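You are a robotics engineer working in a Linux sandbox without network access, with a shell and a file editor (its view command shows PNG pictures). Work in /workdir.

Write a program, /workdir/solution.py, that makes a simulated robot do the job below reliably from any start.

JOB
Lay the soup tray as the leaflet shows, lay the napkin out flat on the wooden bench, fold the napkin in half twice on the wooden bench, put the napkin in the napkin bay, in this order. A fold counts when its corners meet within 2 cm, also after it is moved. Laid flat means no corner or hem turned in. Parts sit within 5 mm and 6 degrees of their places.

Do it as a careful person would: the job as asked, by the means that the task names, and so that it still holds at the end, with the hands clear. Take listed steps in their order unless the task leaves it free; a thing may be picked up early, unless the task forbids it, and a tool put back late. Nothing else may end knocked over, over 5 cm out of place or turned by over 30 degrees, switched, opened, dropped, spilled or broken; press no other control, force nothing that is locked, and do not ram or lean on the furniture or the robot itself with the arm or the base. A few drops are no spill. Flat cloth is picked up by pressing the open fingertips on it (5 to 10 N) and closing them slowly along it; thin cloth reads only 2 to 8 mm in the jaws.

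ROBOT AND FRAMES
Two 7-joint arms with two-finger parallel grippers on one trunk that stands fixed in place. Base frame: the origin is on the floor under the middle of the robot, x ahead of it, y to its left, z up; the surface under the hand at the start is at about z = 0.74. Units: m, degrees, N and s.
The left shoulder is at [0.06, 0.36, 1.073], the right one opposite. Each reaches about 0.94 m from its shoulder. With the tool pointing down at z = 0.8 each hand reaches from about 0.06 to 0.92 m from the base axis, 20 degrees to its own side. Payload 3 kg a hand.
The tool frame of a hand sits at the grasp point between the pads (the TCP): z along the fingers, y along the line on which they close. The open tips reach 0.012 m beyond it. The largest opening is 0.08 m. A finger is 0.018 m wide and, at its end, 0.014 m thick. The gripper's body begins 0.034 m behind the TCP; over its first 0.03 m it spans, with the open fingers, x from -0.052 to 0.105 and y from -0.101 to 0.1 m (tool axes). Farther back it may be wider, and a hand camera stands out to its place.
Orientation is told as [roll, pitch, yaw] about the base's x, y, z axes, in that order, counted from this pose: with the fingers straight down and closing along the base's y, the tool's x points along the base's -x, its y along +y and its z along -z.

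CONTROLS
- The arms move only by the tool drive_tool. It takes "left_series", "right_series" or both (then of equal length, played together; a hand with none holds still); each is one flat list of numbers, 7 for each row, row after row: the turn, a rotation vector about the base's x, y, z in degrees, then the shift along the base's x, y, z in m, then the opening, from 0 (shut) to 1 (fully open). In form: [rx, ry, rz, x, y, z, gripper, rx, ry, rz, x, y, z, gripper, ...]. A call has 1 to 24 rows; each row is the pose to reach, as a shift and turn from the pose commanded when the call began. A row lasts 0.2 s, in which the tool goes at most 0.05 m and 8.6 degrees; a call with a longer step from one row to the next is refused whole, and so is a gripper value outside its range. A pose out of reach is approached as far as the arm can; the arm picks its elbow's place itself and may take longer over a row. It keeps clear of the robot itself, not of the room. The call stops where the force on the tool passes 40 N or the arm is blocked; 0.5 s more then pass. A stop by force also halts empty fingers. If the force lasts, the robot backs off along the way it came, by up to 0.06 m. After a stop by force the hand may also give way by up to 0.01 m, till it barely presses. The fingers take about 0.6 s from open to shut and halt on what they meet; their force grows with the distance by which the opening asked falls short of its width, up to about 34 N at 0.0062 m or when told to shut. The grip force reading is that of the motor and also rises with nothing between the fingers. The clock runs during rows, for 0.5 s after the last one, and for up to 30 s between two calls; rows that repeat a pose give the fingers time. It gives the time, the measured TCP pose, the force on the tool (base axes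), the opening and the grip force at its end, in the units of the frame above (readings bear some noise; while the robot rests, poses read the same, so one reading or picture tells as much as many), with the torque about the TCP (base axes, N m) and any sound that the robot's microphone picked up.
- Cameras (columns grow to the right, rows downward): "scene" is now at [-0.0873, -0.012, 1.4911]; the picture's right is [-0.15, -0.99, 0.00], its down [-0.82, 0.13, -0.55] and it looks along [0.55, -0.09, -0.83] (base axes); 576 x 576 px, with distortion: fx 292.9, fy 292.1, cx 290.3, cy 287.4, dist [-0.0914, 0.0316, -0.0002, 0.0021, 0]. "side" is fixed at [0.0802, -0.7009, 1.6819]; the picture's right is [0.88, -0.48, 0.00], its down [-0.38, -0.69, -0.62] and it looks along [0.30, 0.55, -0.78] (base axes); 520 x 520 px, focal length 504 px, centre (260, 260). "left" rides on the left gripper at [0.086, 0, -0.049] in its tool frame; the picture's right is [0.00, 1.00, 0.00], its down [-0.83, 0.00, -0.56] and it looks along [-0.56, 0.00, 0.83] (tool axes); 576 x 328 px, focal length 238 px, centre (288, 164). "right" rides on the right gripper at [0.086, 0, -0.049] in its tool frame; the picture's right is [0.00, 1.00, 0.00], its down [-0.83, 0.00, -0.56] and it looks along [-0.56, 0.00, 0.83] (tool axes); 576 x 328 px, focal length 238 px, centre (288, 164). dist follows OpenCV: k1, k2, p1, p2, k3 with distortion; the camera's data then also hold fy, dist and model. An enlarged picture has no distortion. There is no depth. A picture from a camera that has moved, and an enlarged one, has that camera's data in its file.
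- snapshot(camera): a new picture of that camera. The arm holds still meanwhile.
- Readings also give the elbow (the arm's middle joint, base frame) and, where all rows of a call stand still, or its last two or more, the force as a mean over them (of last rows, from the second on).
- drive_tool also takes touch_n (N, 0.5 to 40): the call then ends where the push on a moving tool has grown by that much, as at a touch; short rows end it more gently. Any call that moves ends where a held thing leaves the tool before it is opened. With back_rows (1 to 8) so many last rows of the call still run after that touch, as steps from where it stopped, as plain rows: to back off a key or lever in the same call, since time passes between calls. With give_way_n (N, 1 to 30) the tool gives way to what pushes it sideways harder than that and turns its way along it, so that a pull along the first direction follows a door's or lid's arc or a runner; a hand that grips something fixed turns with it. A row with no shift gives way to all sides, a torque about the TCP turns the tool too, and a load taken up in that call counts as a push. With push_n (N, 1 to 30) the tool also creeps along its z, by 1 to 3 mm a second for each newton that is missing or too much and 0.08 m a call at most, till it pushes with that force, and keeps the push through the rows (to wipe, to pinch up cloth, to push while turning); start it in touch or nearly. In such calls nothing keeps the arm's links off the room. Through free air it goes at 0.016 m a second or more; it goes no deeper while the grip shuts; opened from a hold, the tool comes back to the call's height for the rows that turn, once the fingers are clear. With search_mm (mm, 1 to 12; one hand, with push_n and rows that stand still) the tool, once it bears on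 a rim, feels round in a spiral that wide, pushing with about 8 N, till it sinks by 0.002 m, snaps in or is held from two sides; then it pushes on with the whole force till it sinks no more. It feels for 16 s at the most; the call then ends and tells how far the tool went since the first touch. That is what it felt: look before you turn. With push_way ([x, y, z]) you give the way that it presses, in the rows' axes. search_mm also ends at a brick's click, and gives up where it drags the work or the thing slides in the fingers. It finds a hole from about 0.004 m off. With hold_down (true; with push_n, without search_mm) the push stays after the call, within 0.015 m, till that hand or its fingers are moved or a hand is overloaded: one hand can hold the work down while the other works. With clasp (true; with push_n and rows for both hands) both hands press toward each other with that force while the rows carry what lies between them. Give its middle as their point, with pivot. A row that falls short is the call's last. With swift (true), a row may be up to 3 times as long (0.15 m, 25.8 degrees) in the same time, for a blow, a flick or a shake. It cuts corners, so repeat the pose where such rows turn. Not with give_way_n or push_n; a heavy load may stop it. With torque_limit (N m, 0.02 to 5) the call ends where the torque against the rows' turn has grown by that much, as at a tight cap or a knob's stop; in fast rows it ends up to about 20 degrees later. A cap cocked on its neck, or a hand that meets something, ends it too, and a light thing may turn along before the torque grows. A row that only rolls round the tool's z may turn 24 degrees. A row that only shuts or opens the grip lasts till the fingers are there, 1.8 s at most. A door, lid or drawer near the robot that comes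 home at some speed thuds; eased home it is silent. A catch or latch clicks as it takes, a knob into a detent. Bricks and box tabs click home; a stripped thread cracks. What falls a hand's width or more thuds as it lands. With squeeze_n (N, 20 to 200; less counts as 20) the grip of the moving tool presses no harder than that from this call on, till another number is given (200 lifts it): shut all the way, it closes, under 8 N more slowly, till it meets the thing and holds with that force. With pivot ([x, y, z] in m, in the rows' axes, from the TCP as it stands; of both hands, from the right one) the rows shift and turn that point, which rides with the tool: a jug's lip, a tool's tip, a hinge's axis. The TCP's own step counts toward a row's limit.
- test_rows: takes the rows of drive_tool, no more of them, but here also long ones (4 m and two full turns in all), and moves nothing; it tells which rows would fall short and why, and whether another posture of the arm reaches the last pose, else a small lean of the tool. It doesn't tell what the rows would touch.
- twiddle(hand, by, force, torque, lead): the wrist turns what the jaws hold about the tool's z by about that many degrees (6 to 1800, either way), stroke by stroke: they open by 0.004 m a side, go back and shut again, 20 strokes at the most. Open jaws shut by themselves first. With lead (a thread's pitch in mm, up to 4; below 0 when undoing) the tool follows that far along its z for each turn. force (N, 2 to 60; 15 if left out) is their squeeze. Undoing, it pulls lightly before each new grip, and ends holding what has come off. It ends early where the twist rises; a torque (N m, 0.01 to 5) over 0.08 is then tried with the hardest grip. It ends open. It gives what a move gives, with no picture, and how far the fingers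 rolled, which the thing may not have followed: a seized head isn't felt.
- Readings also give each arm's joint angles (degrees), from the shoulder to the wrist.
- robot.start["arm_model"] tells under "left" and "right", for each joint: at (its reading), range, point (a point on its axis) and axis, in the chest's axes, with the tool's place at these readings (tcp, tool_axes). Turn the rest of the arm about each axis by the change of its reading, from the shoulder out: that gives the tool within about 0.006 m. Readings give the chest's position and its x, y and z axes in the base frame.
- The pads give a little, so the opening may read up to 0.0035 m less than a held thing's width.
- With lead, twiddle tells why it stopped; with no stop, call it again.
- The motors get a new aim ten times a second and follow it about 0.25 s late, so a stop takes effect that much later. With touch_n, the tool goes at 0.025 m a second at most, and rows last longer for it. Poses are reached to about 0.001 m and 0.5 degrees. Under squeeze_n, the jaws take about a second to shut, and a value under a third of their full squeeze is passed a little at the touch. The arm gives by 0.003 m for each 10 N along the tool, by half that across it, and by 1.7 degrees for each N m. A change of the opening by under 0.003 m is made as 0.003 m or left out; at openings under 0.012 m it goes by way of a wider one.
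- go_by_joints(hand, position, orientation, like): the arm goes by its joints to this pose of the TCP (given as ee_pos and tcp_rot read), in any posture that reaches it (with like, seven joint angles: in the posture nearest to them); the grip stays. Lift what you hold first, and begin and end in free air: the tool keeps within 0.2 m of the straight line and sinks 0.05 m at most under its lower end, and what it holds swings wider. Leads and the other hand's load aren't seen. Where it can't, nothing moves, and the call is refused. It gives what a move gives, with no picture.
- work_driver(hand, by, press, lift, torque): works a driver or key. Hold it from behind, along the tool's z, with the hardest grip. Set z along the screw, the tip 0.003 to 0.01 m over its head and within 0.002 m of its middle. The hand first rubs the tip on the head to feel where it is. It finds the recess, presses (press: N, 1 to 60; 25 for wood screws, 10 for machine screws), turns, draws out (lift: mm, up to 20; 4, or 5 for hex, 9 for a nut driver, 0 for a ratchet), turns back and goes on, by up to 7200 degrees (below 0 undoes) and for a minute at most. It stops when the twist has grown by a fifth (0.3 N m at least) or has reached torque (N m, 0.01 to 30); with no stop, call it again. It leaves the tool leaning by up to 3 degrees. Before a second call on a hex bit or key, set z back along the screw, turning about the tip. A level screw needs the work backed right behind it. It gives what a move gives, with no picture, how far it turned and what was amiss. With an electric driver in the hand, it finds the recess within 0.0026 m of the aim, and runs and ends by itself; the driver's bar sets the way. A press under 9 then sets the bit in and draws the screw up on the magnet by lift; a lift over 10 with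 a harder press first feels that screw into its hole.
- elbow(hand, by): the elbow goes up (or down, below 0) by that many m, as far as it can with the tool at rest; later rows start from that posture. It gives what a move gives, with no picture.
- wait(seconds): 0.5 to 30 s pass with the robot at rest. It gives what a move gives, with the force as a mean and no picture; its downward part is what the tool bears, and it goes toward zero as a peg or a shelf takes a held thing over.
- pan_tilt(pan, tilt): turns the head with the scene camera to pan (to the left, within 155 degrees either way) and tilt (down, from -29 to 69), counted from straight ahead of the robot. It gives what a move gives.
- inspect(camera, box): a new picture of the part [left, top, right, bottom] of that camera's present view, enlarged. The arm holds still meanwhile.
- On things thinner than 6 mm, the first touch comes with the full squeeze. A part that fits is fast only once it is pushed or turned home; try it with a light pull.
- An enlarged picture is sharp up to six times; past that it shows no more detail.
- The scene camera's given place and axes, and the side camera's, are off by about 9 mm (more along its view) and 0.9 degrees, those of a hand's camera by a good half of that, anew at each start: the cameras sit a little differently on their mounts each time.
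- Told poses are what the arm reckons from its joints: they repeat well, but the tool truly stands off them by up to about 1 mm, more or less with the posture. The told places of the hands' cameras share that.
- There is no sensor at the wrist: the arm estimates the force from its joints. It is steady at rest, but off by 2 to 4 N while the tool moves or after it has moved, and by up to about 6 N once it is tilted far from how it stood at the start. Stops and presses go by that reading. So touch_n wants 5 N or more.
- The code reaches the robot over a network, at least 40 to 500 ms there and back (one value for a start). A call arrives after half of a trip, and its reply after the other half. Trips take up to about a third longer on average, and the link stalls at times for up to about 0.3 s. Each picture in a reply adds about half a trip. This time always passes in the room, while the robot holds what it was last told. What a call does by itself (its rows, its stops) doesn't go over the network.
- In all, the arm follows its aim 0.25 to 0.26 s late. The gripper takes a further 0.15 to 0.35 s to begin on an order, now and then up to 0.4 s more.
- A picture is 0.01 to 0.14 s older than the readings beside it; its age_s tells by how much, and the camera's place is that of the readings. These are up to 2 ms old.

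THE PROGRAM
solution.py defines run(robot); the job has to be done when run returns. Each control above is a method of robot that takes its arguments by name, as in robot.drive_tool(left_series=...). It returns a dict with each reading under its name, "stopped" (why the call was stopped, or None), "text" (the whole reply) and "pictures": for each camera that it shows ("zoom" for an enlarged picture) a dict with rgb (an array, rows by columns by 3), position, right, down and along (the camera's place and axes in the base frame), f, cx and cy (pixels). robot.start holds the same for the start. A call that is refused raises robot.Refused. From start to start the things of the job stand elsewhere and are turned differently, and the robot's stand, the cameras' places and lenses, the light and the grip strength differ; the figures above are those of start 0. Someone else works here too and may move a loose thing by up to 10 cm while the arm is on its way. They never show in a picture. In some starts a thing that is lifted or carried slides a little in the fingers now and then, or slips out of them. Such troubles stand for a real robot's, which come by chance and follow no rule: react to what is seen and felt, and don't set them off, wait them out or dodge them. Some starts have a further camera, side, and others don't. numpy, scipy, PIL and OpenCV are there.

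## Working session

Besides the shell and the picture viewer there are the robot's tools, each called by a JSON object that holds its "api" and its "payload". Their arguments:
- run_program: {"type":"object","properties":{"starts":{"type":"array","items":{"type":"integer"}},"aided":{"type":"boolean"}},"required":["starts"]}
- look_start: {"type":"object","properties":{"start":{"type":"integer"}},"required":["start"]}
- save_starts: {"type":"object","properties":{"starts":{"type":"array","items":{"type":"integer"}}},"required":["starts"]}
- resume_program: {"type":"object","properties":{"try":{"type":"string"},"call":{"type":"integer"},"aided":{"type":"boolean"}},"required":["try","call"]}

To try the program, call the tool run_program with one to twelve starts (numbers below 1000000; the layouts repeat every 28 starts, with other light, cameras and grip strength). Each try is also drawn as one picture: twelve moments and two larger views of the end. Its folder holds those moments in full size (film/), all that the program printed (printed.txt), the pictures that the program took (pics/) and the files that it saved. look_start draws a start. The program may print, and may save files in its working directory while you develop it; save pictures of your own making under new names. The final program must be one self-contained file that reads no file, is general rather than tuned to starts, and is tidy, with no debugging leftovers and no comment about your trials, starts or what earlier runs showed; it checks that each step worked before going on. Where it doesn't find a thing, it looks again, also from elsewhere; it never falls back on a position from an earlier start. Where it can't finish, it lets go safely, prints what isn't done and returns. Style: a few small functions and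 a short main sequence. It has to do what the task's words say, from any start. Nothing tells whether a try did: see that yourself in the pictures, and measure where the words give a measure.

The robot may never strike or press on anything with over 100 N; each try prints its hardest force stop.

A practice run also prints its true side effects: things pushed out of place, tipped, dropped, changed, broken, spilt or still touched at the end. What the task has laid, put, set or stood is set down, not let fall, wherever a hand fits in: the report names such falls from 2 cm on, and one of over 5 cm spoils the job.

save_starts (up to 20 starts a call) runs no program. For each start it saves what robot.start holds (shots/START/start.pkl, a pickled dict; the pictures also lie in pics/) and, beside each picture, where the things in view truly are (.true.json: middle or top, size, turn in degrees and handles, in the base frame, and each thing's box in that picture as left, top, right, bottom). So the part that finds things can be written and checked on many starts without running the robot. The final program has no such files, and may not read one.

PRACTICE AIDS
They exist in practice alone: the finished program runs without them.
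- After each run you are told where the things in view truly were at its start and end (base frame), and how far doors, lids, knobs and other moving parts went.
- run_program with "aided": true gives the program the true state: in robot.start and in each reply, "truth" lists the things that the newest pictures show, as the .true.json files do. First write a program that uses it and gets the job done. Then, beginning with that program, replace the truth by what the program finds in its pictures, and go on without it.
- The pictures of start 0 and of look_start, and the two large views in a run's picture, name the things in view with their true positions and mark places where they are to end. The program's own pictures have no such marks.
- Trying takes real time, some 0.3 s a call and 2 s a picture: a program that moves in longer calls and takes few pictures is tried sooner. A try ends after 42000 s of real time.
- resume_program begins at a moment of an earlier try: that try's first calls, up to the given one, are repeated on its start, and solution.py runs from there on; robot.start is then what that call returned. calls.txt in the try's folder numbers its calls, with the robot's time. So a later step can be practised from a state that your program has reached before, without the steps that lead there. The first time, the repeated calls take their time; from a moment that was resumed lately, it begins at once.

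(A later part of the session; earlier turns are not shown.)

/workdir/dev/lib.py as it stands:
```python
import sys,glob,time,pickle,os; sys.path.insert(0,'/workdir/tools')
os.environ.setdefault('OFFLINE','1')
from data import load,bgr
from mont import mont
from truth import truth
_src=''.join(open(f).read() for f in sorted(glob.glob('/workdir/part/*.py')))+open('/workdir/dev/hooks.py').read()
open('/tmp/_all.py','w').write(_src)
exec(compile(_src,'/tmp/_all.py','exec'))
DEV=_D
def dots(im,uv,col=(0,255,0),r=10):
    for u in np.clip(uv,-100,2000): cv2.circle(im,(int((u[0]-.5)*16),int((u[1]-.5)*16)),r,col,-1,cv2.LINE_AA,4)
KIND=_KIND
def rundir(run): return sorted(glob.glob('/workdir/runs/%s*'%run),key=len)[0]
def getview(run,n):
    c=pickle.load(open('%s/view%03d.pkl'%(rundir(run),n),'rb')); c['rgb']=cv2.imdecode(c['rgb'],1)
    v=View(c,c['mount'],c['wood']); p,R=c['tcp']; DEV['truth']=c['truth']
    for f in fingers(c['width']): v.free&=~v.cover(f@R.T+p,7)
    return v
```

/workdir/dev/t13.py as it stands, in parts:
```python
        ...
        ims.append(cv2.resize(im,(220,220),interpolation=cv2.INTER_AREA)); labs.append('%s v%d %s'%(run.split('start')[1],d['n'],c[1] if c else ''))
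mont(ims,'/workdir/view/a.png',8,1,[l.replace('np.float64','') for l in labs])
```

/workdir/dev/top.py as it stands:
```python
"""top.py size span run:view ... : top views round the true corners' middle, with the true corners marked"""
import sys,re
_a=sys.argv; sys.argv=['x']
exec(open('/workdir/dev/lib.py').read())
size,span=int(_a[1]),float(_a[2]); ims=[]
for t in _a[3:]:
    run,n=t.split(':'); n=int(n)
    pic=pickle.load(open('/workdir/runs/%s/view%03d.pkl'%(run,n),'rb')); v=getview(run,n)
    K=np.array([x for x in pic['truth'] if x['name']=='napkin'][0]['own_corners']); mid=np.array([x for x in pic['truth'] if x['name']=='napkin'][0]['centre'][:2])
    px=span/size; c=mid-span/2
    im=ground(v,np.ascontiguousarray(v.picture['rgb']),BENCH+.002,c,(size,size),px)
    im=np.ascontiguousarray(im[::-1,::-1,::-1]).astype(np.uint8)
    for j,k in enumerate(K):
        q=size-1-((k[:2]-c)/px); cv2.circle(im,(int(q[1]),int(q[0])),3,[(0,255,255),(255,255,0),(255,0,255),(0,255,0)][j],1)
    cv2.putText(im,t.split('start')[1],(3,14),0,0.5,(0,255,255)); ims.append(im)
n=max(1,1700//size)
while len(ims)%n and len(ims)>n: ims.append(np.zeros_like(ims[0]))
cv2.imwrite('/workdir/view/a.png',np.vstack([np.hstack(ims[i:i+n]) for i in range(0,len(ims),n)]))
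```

```bash
cd /workdir && sed -i 's/(\\S+) \\S+ (\\S+)\\)/(\\S+) \\S+ (-?\\d+)\\)/g' dev/t42.py && python dev/t42.py 083 088 | sed 's/np.float64//g; s/[(),]//g' | awk 'NR<=40 || NR%3==0'
```

```text
-44 088_2 -1 r 2 [4.4 0.4 0.8] [7 17 16] [2.7 1.2 0.6] foot 22 12 -17
-40 088_2 -1 r 4 [4.3 0.2 0.7] [7 17 15] [3.7 1.1 0.6] foot 20 12 -10
-38 083_3 -1 r 1 [4.2 0.5 1.0] [9 16 15] [2.8 0.9 0.3] foot 19 4 -14
-36 088_2 -1 r 7 [4.8 0.2 0.8] [9 16 15] [3.7 1.3 0.7] foot 19 10 -12
-27 088_2 -1 r 8 [4.8 0.2 0.9] [8 14 16] [3.7 1.4 0.8] foot 19 10 -12
-23 083_22 1 l 0 [4.7 0.1 0.2] [8 15 16] [3.3 0.9 1.0] foot 17 -4 -12
-20 083_1 1 l 0 [4.5 0.3 0.5] [9 16 16] [4.3 2.0 2.4] foot 21 3 -16
-18 083_1 1 l 0 [4.5 0.2 0.5] [8 16 15] [4.3 2.2 2.2] foot 20 6 -14
-18 083_1 1 r 0 [4.4 -0.2 -0.2] [7 16 16] [2.5 0.3 0.5] foot 30 1 -27
-18 083_20 1 l 0 [4.5 0.5 0.6] [9 15 14] [3.7 1.6 1.7] foot 22 6 -15
-17 083_12 -1 r 0 [4.4 0.1 0.0] [8 15 15] [3.5 1.4 1.4] foot 16 -4 -13
-16 083_1 1 r 0 [4.2 0.2 -0.1] [9 16 16] [2.3 0.6 0.5] foot 32 8 -29
-16 083_22 -1 l 0 [4.0 0.2 -0.5] [8 16 14] [3.8 2.0 1.6] foot 31 5 -31
-16 088_13 1 r 0 [4.3 0.5 0.6] [10 15 15] [3.7 1.8 1.7] foot 31 9 -30
-14 083_21 1 r 0 [4.3 0.3 0.6] [8 16 16] [4.0 2.1 1.8] foot 32 21 -23
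-14 088_2 1 l 0 [4.8 0.7 0.6] [6 16 17] [4.1 1.7 1.7] foot 32 2 -31
-14 088_2 1 r 0 [4.3 0.6 0.5] [8 15 14] [3.7 1.5 1.6] foot 30 23 -19
-13 083_13 -1 l 0 [4.1 -0.1 -0.2] [8 16 15] [4.6 2.3 2.2] foot 29 5 -29
-12 088_2 1 l 0 [4.8 0.7 0.5] [6 18 14] [3.9 1.9 1.6] foot 33 5 -30
-12 088_2 1 l 0 [4.9 0.7 0.5] [5 15 16] [4.2 1.6 1.9] foot 32 4 -30
-10 088_2 1 l 0 [4.7 0.7 0.5] [8 15 17] [4.1 1.7 1.7] foot 33 4 -31
-9 083_0 1 r 0 [4.2 0.1 0.1] [10 14 17] [3.4 1.2 1.2] foot 22 9 -15
-9 088_2 1 r 0 [4.4 0.6 0.5] [9 16 16] [3.5 1.7 1.6] foot 32 20 -23
-8 083_20 1 l 0 [4.4 0.2 0.1] [7 16 15] [3.8 1.4 1.4] foot 20 9 -13
-8 088_2 1 r 0 [4.7 0.6 0.5] [8 16 16] [3.7 1.4 1.3] foot 31 21 -22
-7 088_2 -1 r 0 [4.0 0.2 0.1] [8 15 16] [3.4 1.2 1.2] foot 20 11 -12
-5 083_0 1 l 0 [4.5 0.1 -0.0] [6 14 16] [3.8 1.3 1.2] foot 24 10 -22
-5 083_20 -1 r 0 [4.0 0.4 0.1] [9 16 16] [3.5 1.4 1.4] foot 16 13 0
-5 083_20 -1 l 0 [4.4 -0.1 0.0] [7 16 15] [3.7 1.4 1.3] foot 23 3 -23
-5 083_22 1 l 0 [4.9 0.0 -0.0] [7 16 15] [3.6 0.9 0.9] foot 31 0 -29
-4 083_21 -1 l 0 [4.1 0.1 0.0] [9 15 16] [3.1 0.8 0.7] foot 26 -2 -22
-4 083_22 1 r 0 [4.7 0.1 0.1] [8 15 18] [3.7 1.6 1.6] foot 22 -2 -21
-4 083_22 -1 l 0 [4.4 -0.2 0.0] [8 14 15] [3.2 1.0 0.6] foot 26 1 -11
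-4 088_2 1 r 0 [4.4 0.6 0.5] [7 15 15] [3.7 1.6 1.3] foot 32 19 -24
-3 083_12 -1 r 0 [4.5 -0.0 -0.0] [8 15 16] [4.0 1.5 1.4] foot 32 0 -31
-3 083_20 -1 l 0 [4.2 0.2 0.0] [8 14 14] [3.7 1.3 1.5] foot 30 5 -28
-3 083_21 1 l 0 [4.8 0.1 0.3] [8 16 16] [3.1 0.7 0.9] foot 31 2 -28
-2 083_3 1 l 0 [4.4 0.2 0.1] [7 15 15] [3.6 1.6 1.4] foot 19 13 -4
-2 088_13 1 l 0 [4.7 0.3 0.0] [8 15 16] [4.1 1.9 1.7] foot 24 7 -16
-2 088_2 -1 r 0 [4.4 0.2 0.1] [10 14 16] [3.5 1.1 1.2] foot 18 9 -16
0 083_0 1 l 0 [4.3 0.2 0.0] [8 16 15] [3.5 1.3 1.2] foot 39 9 -31
0 083_3 -1 l 0 [4.0 0.1 -0.0] [8 16 15] [3.7 1.5 1.6] foot 20 4 -15
1 088_2 1 l 0 [4.4 0.8 0.1] [8 15 15] [3.8 1.9 1.5] foot 34 3 -32
3 083_5 1 r 0 [3.9 -0.0 -0.2] [8 14 15] [4.2 2.1 2.0] foot 33 6 -31
7 083_0 -1 l 0 [4.3 0.2 0.1] [9 15 15] [3.3 1.0 1.2] foot 32 7 -29
7 083_21 -1 r 0 [4.3 0.2 0.1] [6 14 16] [5.2 2.7 2.9] foot 36 8 -28
8 083_0 -1 r 0 [4.1 0.2 0.1] [8 15 16] [3.4 1.1 1.1] foot 30 11 -27
8 083_15 -1 r 0 [4.4 0.1 0.1] [7 15 17] [4.0 1.6 1.7] foot 34 10 -30
8 083_22 1 r 0 [4.5 0.2 0.0] [9 16 16] [3.9 1.4 1.5] foot 32 -12 -30
8 083_7 -1 r 0 [4.7 0.1 0.1] [8 14 16] [4.3 1.7 1.7] foot 32 7 -30
9 083_20 -1 r 0 [4.4 0.1 -0.0] [9 16 17] [3.7 1.5 1.5] foot 32 1 -30
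9 083_3 1 l 0 [4.6 0.1 0.1] [9 16 15] [4.1 1.3 1.4] foot 30 8 -28
9 088_2 -1 l 0 [4.2 0.1 0.1] [7 15 14] [3.7 1.2 1.4] foot 32 1 -30
10 083_20 1 r 0 [4.1 0.1 0.1] [7 15 15] [3.5 1.4 1.3] foot 33 8 -30
11 083_1 -1 r 0 [4.1 0.2 0.1] [9 16 17] [2.3 0.4 0.2] foot 31 2 -29
11 083_3 1 r 0 [4.4 0.2 0.1] [8 16 15] [3.1 0.7 0.6] foot 30 5 -30
12 083_20 -1 r 0 [4.0 0.1 0.1] [8 15 15] [3.5 1.3 1.4] foot 34 6 -31
13 083_15 -1 l 0 [4.1 0.1 0.1] [9 16 15] [3.7 1.5 1.6] foot 32 9 -30
13 083_3 1 l 2 [4.4 0.3 0.1] [10 14 15] [3.7 1.7 1.6] foot 34 15 -25
14 083_1 -1 l 1 [3.9 0.3 -0.0] [9 16 17] [4.1 2.0 1.9] foot 34 2 -32
15 083_21 -1 l 0 [3.8 0.3 0.2] [10 15 16] [2.4 0.5 0.7] foot 30 6 -29
```

```bash
cd /workdir && python dev/top.py 300 0.56 $(for v in 12 13 14 15 16 17 18 19 20 21 22 23; do echo 088_start11:$v; done) ; grep "^by one\|^kite" runs/088_start11/log.txt | head -14 | cut -c1-100; grep "^by one\|^kite" runs/088_start13/log.txt | head -14 | cut -c1-100
```

```text
kite ([0.62 0.2223] 270) 21.49
by one -0.1861 ([0.8024 0.5766] 0.6)
by one 2.561 ([0.6251 0.5224] 4)
by one 2.817 ([0.5796 0.4802] 4)
by one 6.127 ([0.6303 0.4808] 0)
by one -1.301 ([0.5604 0.5129] 0)
by one -1.005 ([0.6896 0.447] 0)
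by one -1.389 ([0.5976 0.5263] 0)
by one -0.8391 ([0.6725 0.4344] 0)
by one -1.136 ([0.676 0.4716] 0)
by one 2.728 ([0.5963 0.5001] 4)
by one -1.488 ([0.5749 0.5317] 0)
by one -1.71 ([0.6442 0.5925] 0)
by one -1.418 ([0.569 0.5224] 0)
kite ([0.71 0.4824] 50) 5.02
by one 1.669 ([0.9121 0.3363] 1.5)
by one -1.565 ([0.6277 0.4467] 0)
by one 2.673 ([0.5731 0.2937] 4)
by one 0.3212 ([0.6366 0.3565] 0)
by one 0.4021 ([0.5288 0.3819] 0)
by one -1.126 ([0.5392 0.294] 0)
by one -1.294 ([0.5977 0.2233] 0)
by one 3.384 ([0.5869 0.3451] 4)
by one 3.092 ([0.5688 0.3441] 4)
```

View /workdir/view/a.png

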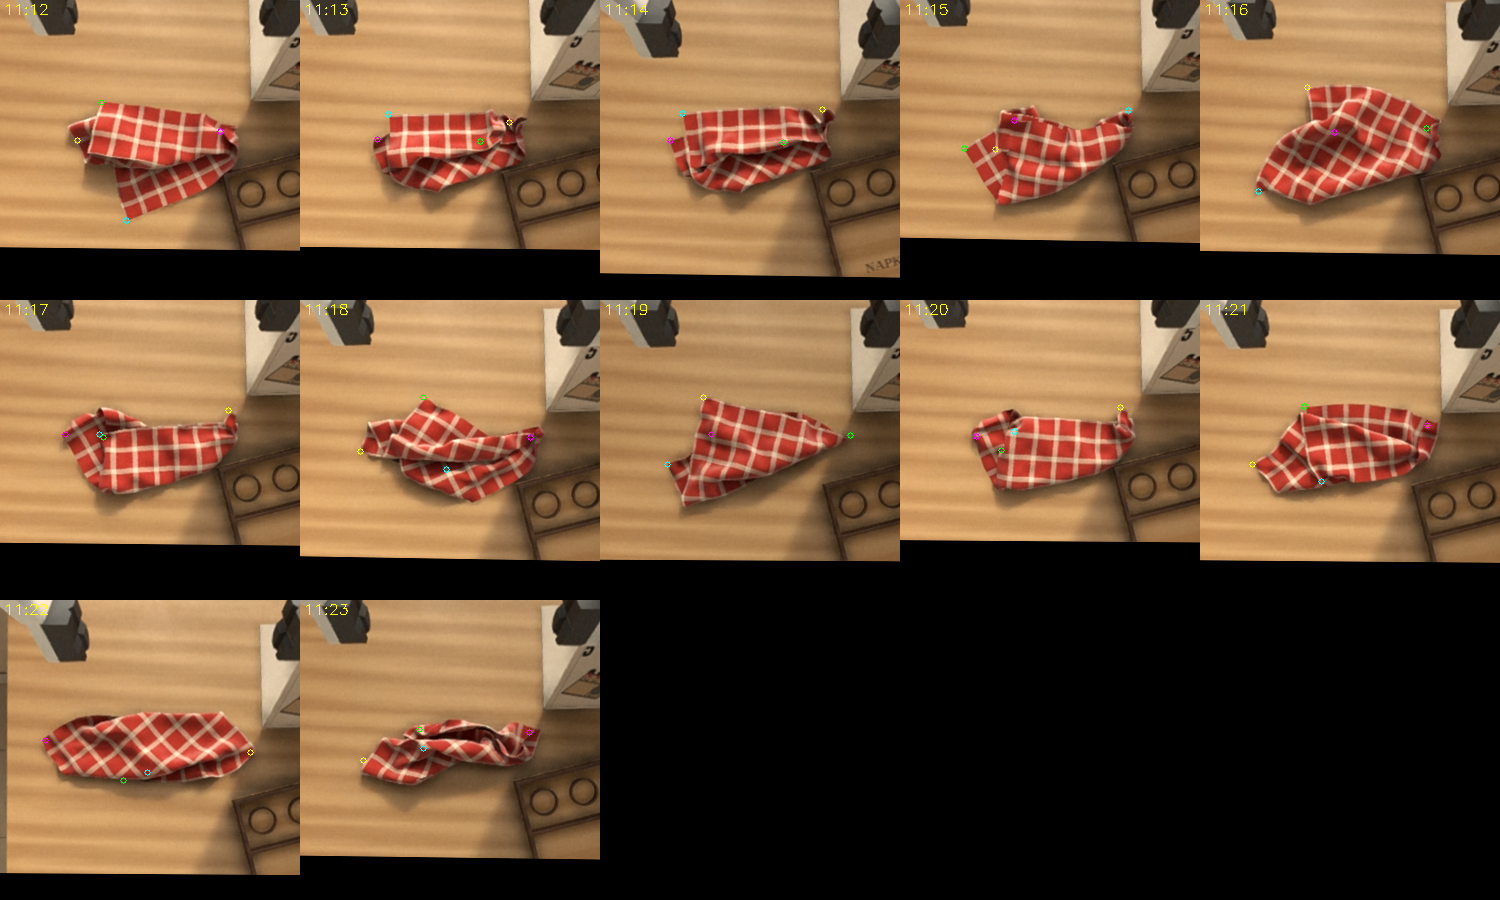

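```bash
cd /workdir && python dev/top.py 300 0.56 $(for v in 12 13 14 15 16 17 18 20 21 22 23 24 25 26 28; do echo 088_start13:$v; done) ; grep "^choice\|^ends" runs/088_start13/log.txt | sed -n 5,20p | cut -c1-100
```

```text
choice 0.035 None 1
choice 0.141 (([0.5417 0.2415] 116.1 1 0.07326) () 3.325) 3
ends ((([0.4946 0.4099] 60 1 0.07326) 10.63))
choice 0.137 (([0.4933 0.4093] 62.54 1 0.09069) (180) 0.9616) 2
ends ((([0.4579 0.3806] 60 1 0.09069) 9.685))
choice 0.17 (([0.7292 0.268] 57.91 -1 0.08335) (0) 2.484) 4
ends ((([0.6319 0.3637] 80 -1 0.08335) 14.46))
choice 0.1312 (([0.6341 0.3578] 76.49 -1 0.08718) (0) 2.268) 3
ends ((([0.6312 0.3599] 80 -1 0.08718) 13.4))
choice 0.1414 (([0.6182 0.3572] 67.55 -1 0.09171) (0) 1.068) 2
ends ((([0.6304 0.3679] 80 -1 0.09171) 13.67))
choice 0.1401 (([0.6251 0.3634] 73.3 -1 0.0913) (0) 1.181) 3
ends ((([0.6305 0.3683] 80 -1 0.0913) 13.2))
choice 0.035 None 2
choice 0.035 None 1
choice 0.035 None 1
```

View /workdir/view/a.png

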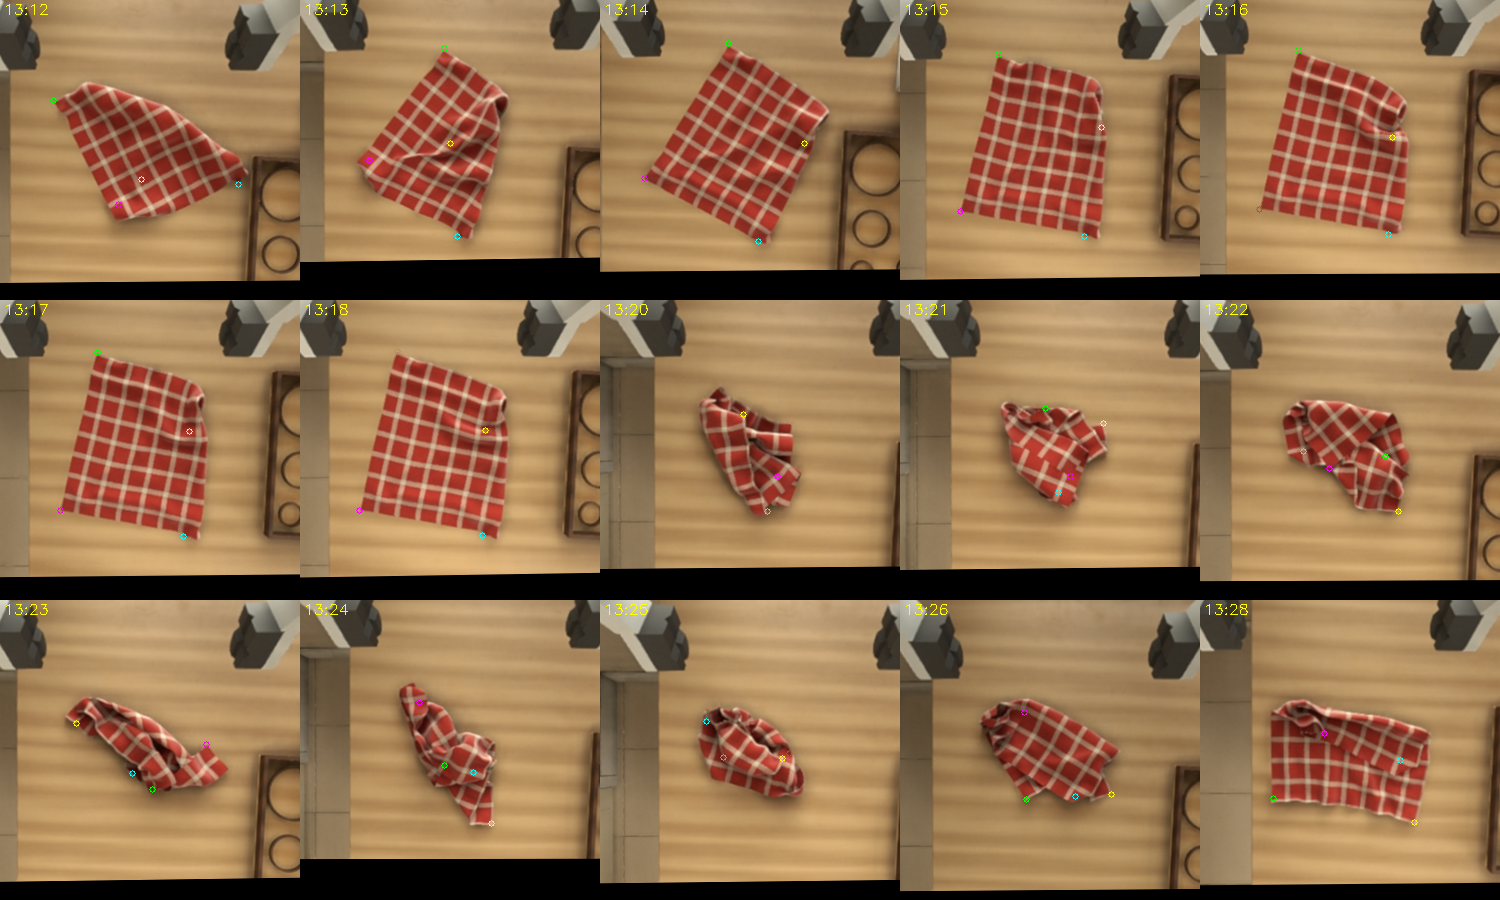

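```bash
cd /workdir; wc -l part/*; cat part/80_holding*
```

```text
    69 part/10_basics.py
    98 part/20_views.py
   164 part/25_arms.py
   126 part/30_tray.py
    93 part/40_ware.py
   162 part/45_find.py
   238 part/50_bench.py
   228 part/60_laying.py
   118 part/70_napkin.py
   269 part/80_holding.py
   214 part/82_spreading.py
   200 part/85_folding.py
    39 part/90_main.py
  2018 total


# ---------------------------------------------------------------- handling the napkin

# The fingers, opened by GAPE, gather a pleat that is PLEAT wide, FOOT from the hem and INSET from the corner.
GAPE, PLEAT, FOOT, INSET = 0.046, 0.038, 0.019, 0.011
PUSH, FIRM_PUSH = 9, 16
DROP = SIDE - PLEAT - FOOT
HANG = DROP + 0.035
# A lay by two hands: how far the hands are out from its end, how high, and how far they lean.
# It begins SWEEP behind, so that the lower hem is brushed along the bench.
SWEEP = DROP + 0.06
SLOPE = [(0.015 - SWEEP, DROP - 0.005, 0)] + [(-0.015 - 1.05 * (z - 0.02), z, 0) for z in np.linspace(DROP - 0.02, 0.06, 4)]
LANDING = [(-0.008, 0.04, -26), (0.004, 0.03, -26), (0.004, 0.024, -26), (0, 0.011, -22), (0, 0.007, 5)]
STANDBY = (np.array([0.38, -0.18, 1.03]), tool(60))


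def fingertips(xy, z, rotation, way=0, tilt=0):
    """The pose with the fingertips z above this place of the bench and the hand leant by tilt towards way."""
    rotation = turn(at(towards(way + 90), 0), tilt) @ rotation
    return at(xy, BENCH + z) - 0.012 * rotation[:, 2], rotation


class Hold:
    """Both hands at a hem, half a span from its middle. line runs from right to left hand, way out over the hem."""

    def __init__(self, middle, line, side, half):
        self.middle, self.line, self.side, self.half, self.way = np.asarray(middle), line, side, half, line + 90 * side
        self.ends = dict(zip(HANDS, middle + half * np.outer([1, -1], towards(line))))

    @classmethod
    def between(cls, a, b, inset=0.0):
        """The hold on the hem from a to b that has the cloth on its left."""
        line = (heading(b - a) + 22) % 180 - 22
        return cls((a + b) / 2, line, -np.sign(towards(line) @ (b - a)), distance(a, b) / 2 - inset)

    def to(self, middle, line):
        return Hold(middle, line, self.side, self.half)

    def wider(self, by):
        return Hold(self.middle, self.line, self.side, self.half + by)

    def corners(self):
        return dict(zip(HANDS, self.middle + (self.half + INSET) * np.outer([1, -1], towards(self.line))))

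    def poses(self, out=0.0, z=0.0, tilt=0, opening=0.0):
        """The inner fingers behind the pleat, or so far out from there. The hands lean apart for room and reach."""
        poses = {}
        for hand, outward in zip(HANDS, (self.line, self.line + 180)):
            xy = self.ends[hand] + (out + opening / 2 - PLEAT - FOOT) * towards(self.way)
            wrist = xy + 0.207 * np.sin(np.radians(max(tilt, 0))) * towards(self.way)
            lean = max(15 * ramp(self.half, 0.11, 0.06), 20 * ramp(distance(wrist, SHOULDER[hand]), 0.765, 0.83),
                       22 * ramp(self.half, 0.125, 0.09) * ramp(self.line, 85, 60) * (z > 0.085))
            pose = fingertips(xy - 0.009 * min(lean / 10, 1) * towards(outward), z + 0.009 * np.sin(np.radians(lean)),
                              tool(outward + 180, -lean), self.way, tilt)
            poses[hand] = eased(hand, *pose) if z > 0.05 else pose
        return poses

    def astride(self, z, tilt=0):
        """The open fingers over the place of the pleat."""
        return self.poses((PLEAT - GAPE) / 2, z, tilt, GAPE)

    def __str__(self):  # DEV
        return _fmt((self.middle, float(self.line), int(self.side), self.half))  # DEV


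def awkwardness(relief, poses):
    """The cost of these poses by room, by reach, and by how near the right hand is to the left shoulder."""
    cost = 0
    for hand, (position, rotation) in poses.items():
        strained = strain(hand, position, rotation)
        cost += relief.crowding(hand_points(GAPE) @ rotation.T + position) + 1.5 * strained ** 2 + 40 * max(strained - 0.9, 0)
    return cost + (150 * max(0.34 - off_left_shoulder(*poses["right"]), 0) if "right" in poses else 0)


def off_left_shoulder(position, rotation):
    return min(distance(position - back * rotation[:, 2], SHOULDER["left"]) for back in (0, 0.207))


def effort(relief, poses):
    """The cost of pressing in these poses; near its shoulder the left arm judders when it presses on cloth."""
    return awkwardness(relief, poses) + (200 * max(0.475 - off_left_shoulder(*poses["left"]), 0) if "left" in poses else 0)


def crossing(hold, out=0.0):
    """The cost of the right arm's coming near the left one, with the hands so far out from this hold."""
    x, y = hold.middle + (out - PLEAT - FOOT) * towards(hold.way)
    excess = [(y - 0.26 - 0.0042 * hold.line) / 0.025, (x - 0.56 - 0.006 * hold.line) / 0.03, (20 - hold.line) / 20, (hold.line - 120) / 20]
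    return np.sum(np.maximum(excess, 0) ** 2)


def hold_effort(relief, hold):
    return effort(relief, hold.astride(0.008)) + crossing(hold)


def hang_effort(hold, out):
    """The cost of holding the napkin up so far out from this hold."""
    poses = hold.poses(out, HANG)
    stretched, (x, y, _) = max(stretch(hand, *pose) for hand, pose in poses.items()), poses["right"][0]
    return 40 * max(stretched - 0.75, 0) + crossing(hold, out) / 2 + 500 * (max(0.26 - x, 0) + max(y - 0.39, 0))


def is_free(bench, relief, points, margin):
    """Whether all these places are on the bare bench."""
    on_bench = (points[:, 0] > bench.front + margin) & (points[:, 1] < bench.left - margin)
    return on_bench.all() and relief.grown[(-1, *cells(points))].max() < BENCH + 0.005


def creases(corners):
    """The holds that pinch the flat napkin up along one of its two middle lines, to be drawn out to either side."""
    middles = (corners + np.roll(corners, -1, 0)) / 2
    holds = [Hold.between(middles[k], middles[k - 2], INSET) for k in range(4)]
    return [hold.to(hold.middle + (FOOT + PLEAT / 2) * towards(hold.way), hold.line) for hold in holds]


def survey(bench, pitch=0.025):
    """The places where the napkin can be spread: for each, by the way that a hem faces, its cost, its hold and the cost of halving it."""
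    relief, squares = bench.relief(), []
    points = box((-0.155, -0.155, 0), (0.155, 0.155, 0), 0.03)
    for x, y, slope in itertools.product(np.arange(0.18, 0.4, pitch), np.arange(0.17, 0.46, pitch), range(0, 90, 10)):
        middle = np.array([bench.front + x, bench.left - y])
        if is_free(bench, relief, on_tray([*middle, slope], points), 0.015):
            corners = middle + SIDE / 2 ** 0.5 * towards(slope - 45 + np.arange(0, 360, 90)).T
            hems = [Hold.between(corners[k], corners[k - 3], INSET) for k in range(4)]
            halving = [hold_effort(relief, hold) for hold in creases(corners)[:2]]
            squares.append({slope + 90 * k: (hold_effort(relief, hem), hem, halving[k % 2]) for k, hem in enumerate(hems)})
    return squares if len(squares) > 120 or pitch < 0.015 else survey(bench, pitch / 2)


def holding(arms):
    return [hand for hand in HANDS if 0.0006 < arms.width(hand) < 0.012 and arms.opening[hand] == 0]


def hover(bench, poses, opening):
    """Bring the hands to these poses from above, one after the other and each in its natural posture."""
    arms, middle = bench.arms, np.mean([position for position, _ in poses.values()], axis=0)
    for hand, (position, rotation) in poses.items():
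        above = eased(hand, at(position + 0.05 * unit(position - middle), BENCH + 0.17), rotation)
        bench.travel(hand, *above, opening)
        arms.repose(hand, *above)
    lower = {hand: (at(position, max(position[2], BENCH + 0.06)), rotation) for hand, (position, rotation) in poses.items()}
    require(not arms.go(lower, poses, hold=1), "the hands cannot get to the napkin")


def press(arms, hands):
    """Let the fingertips sink from just above the cloth till they bear on it."""
    for rows, push in ((5, 7), (3, PUSH), (3, PUSH), (3, PUSH), (3, PUSH)):
        before = [arms.pose(hand)[0][2] for hand in hands]
        require(not arms.go({hand: () for hand in hands}, rows=rows, push_n=push), "the fingers met something hard")
        if push == PUSH and all(z - arms.pose(hand)[0][2] < 0.0015 or arms.state[hand + "_contact_force"][2] > 7 for z, hand in zip(before, hands)):
            break
    require(all(arms.pose(hand)[0][2] < BENCH + 0.037 for hand in hands), "something hard lies under the napkin")


def work_fingers(arms, hands, opening, outward, push=PUSH):
    """Open or close the fingers slowly while they press; with outward, only the finger on that side moves."""
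    goal = {}
    for hand in hands:
        position, rotation = arms.pose(hand)
        goal[hand] = position + (opening - arms.opening[hand]) / 2 * (rotation[:2, 1] @ outward) * rotation[:, 1], None, opening
    arms.go(goal, rows=10, hold=2 * (opening > 0.012), push_n=push)


def pinch(arms, hands, outward):
    """Press the open fingertips on the cloth, close them slowly along it and grip what they have gathered."""
    press(arms, hands)
    work_fingers(arms, hands, 0.008, outward)
    arms.go({hand: (arms.pose(hand)[0] + 0.001 * UP, None, 0.0) for hand in hands}, hold=2)
    if any(arms.state[hand + "_grip_force"] < 15 for hand in hands):
        arms.go({hand: (arms.pose(hand)[0] + 0.002 * UP,) for hand in hands}, hold=3)
    if weak := [hand for hand in holding(arms) if arms.state[hand + "_grip_force"] < 8]:
        arms.go({hand: (None, None, 0.014) for hand in weak}, hold=1)
        arms.go({hand: (None, None, 0.0) for hand in weak}, hold=4)
        note("WEAK", weak, [arms.state[hand + "_grip_force"] for hand in weak])  # DEV
    note_cloth(arms, "pinched")  # DEV
    arms.misses = 0 if holding(arms) == list(hands) else arms.misses + 1
    if arms.misses and len(hands) == 2:
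        press(arms, hands)
        work_fingers(arms, hands, GAPE, outward)
    require(not arms.misses, "the fingers missed the napkin")


def lower_cloth(bench, hands):
    """Lower the cloth that these hands hold onto the bench, well in from its edges. Returns why that stopped, or None."""
    relief, poses = bench.relief(), {hand: bench.arms.pose(hand) for hand in hands}
    middle = np.mean([position for position, _ in poses.values()], axis=0)
    shift = (middle[2] > BENCH + 0.1) * at(np.clip(middle[:2], (bench.front + 0.2, -1), (1, bench.left - 0.13)) - middle[:2], 0)
    drop = max(-max(relief.rise(hand_points(GAPE) @ r.T + p + shift)[1] for p, r in poses.values()) - 0.006, 0)
    return bench.arms.go(*({hand: (p + shift - z * UP,) for hand, (p, _) in poses.items()} for z in (0, drop)), step=0.03)


def withdraw(bench):
    """Set down any cloth that is still held, open the fingers, and take the hands up and the right one away."""
    arms = bench.arms
    if holding(arms) and lower_cloth(bench, holding(arms)) and holding(arms) == list(HANDS):
        arms.go({"right": (None, None, 0.03)}, rows=3)
        bench.travel("right", *STANDBY)
        lower_cloth(bench, ["left"])
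    if holding(arms):
        arms.go({hand: (None, None, 0.03) for hand in holding(arms)}, rows=3)
    low = {hand: arms.pose(hand) for hand in HANDS if arms.pose(hand)[0][2] < BENCH + 0.12}
    if low:
        arms.go(*({hand: (at(position, BENCH + heights[hand]) - 0.02 * rotation[:, 2],) for hand, (position, rotation) in low.items()}
                  for heights in ({"left": 0.08, "right": 0.08}, {"left": 0.17, "right": 0.11})), rows=2)
    if arms.pose("right")[0][1] > STANDBY[0][1] + 0.02:
        bench.travel("right", *STANDBY)


def aim_at_corners(bench, hold):
    """The hold on the two corners that the hands' cameras show about at those of this one."""
    corners = [Sheet(bench.look(hand), xy, BENCH + 0.001).corner_near(xy, (hold.way, heading(xy - hold.middle)))
               for hand, xy in hold.corners().items()]
    note_corners(hold, corners)  # DEV
    require(all(corner is not None for corner in corners), "the napkin's corners are not where they should be")
    return Hold((corners[0] + corners[1]) / 2, heading(corners[0] - corners[1]), hold.side, distance(*corners) / 2 - INSET)


def take(arms, hold, outward):
    """Pinch up a pleat with both hands; after a miss, with more weight on one finger or the other."""
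    tilt = (0, 0.7, -0.7)[arms.misses % 3]
    require(not arms.go(hold.astride(0.012, tilt), hold=1), "the hands cannot get to the napkin")
    pinch(arms, HANDS, outward)


def carry(arms, hold, end, out, height, tilt=0):
    """Turn the hold till the arms do not cross, lift the napkin to this height, and bring it so far out from this end."""
    way = [hold.poses(z=0.04)]
    if hold.line < (55 if height > 0.2 else 35):
        pivot = hold.ends["right"] + 0.3 * (end.middle - hold.middle)
        way += [hold.to(pivot + hold.half * towards(line), line).poses(z=0.09) for line in np.linspace(hold.line, 60, 4)[1:]]
        hold = hold.to(pivot + hold.half * towards(60), 60)
    start = hold.to(hold.middle - (height - 0.2) * 0.7 * towards(hold.way), hold.line)
    shift = end.middle + out * towards(end.way) - start.middle
    shares = np.linspace(0, 1, int(max(abs(end.line - start.line) / 15, np.linalg.norm(shift) / 0.08)) + 2)
    way += [end.to(start.middle + s * shift, start.line + s * (end.line - start.line)).poses(0, height, s * tilt) for s in shares]
    if arms.go(*way, step=0.04, hold=2) and holding(arms) == list(HANDS):
        arms.go(way[-1], step=0.04)
    note_cloth(arms, "hang")  # DEV
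    if holding(arms) != list(HANDS) or max(distance(arms.pose(hand)[0], way[-1][hand][0]) for hand in HANDS) > 0.025:
        arms.go(start.poses(z=min(arms.pose("left")[0][2] - BENCH, height)), step=0.04)
        raise Unfinished("the napkin could not be carried")


def widest(hold):
    """The hold, as wide as drawing its hem taut can make it."""
    return hold.wider(min(0.03, SIDE / 2 - INSET + 0.008 - hold.half))


def draw_taut(arms, end, out):
    """Move the hands apart till the hem between them is taut. Returns the hold with that span."""
    def span(poses):
        return distance(*(position for position, _ in poses))

    wide = widest(end)
    arms.go(wide.poses(out, HANG), step=0.0015, touch_n=5)
    note("taut", end.half, (span(map(arms.pose, HANDS)) - span(end.poses(out, HANG).values())) / 2, arms.state["stopped"] is not None)  # DEV
    return wide.wider((span(map(arms.pose, HANDS)) - span(wide.poses(out, HANG).values())) / 2 - 0.001)


def set_down(arms, end):
    """Set the held hem down with its foot outwards, step back with the inner fingers, and draw the pleat flat with the outer ones."""
    stopped, outward = arms.go(*(end.poses(*step) for step in LANDING), step=0.02, hold=1), towards(end.way)
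    require(not stopped and holding(arms) == list(HANDS), "the napkin could not be set down")
    press(arms, HANDS)
    work_fingers(arms, HANDS, 0.036, -outward)
    level = {hand: (arms.pose(hand)[0] + at(0.001 * outward, -0.002), rotation) for hand, (_, rotation) in end.poses().items()}
    arms.go(level, rows=3, hold=3, push_n=FIRM_PUSH)
    work_fingers(arms, HANDS, 0.078, outward, FIRM_PUSH)
    note_snap(arms, "opened", end)  # DEV
```

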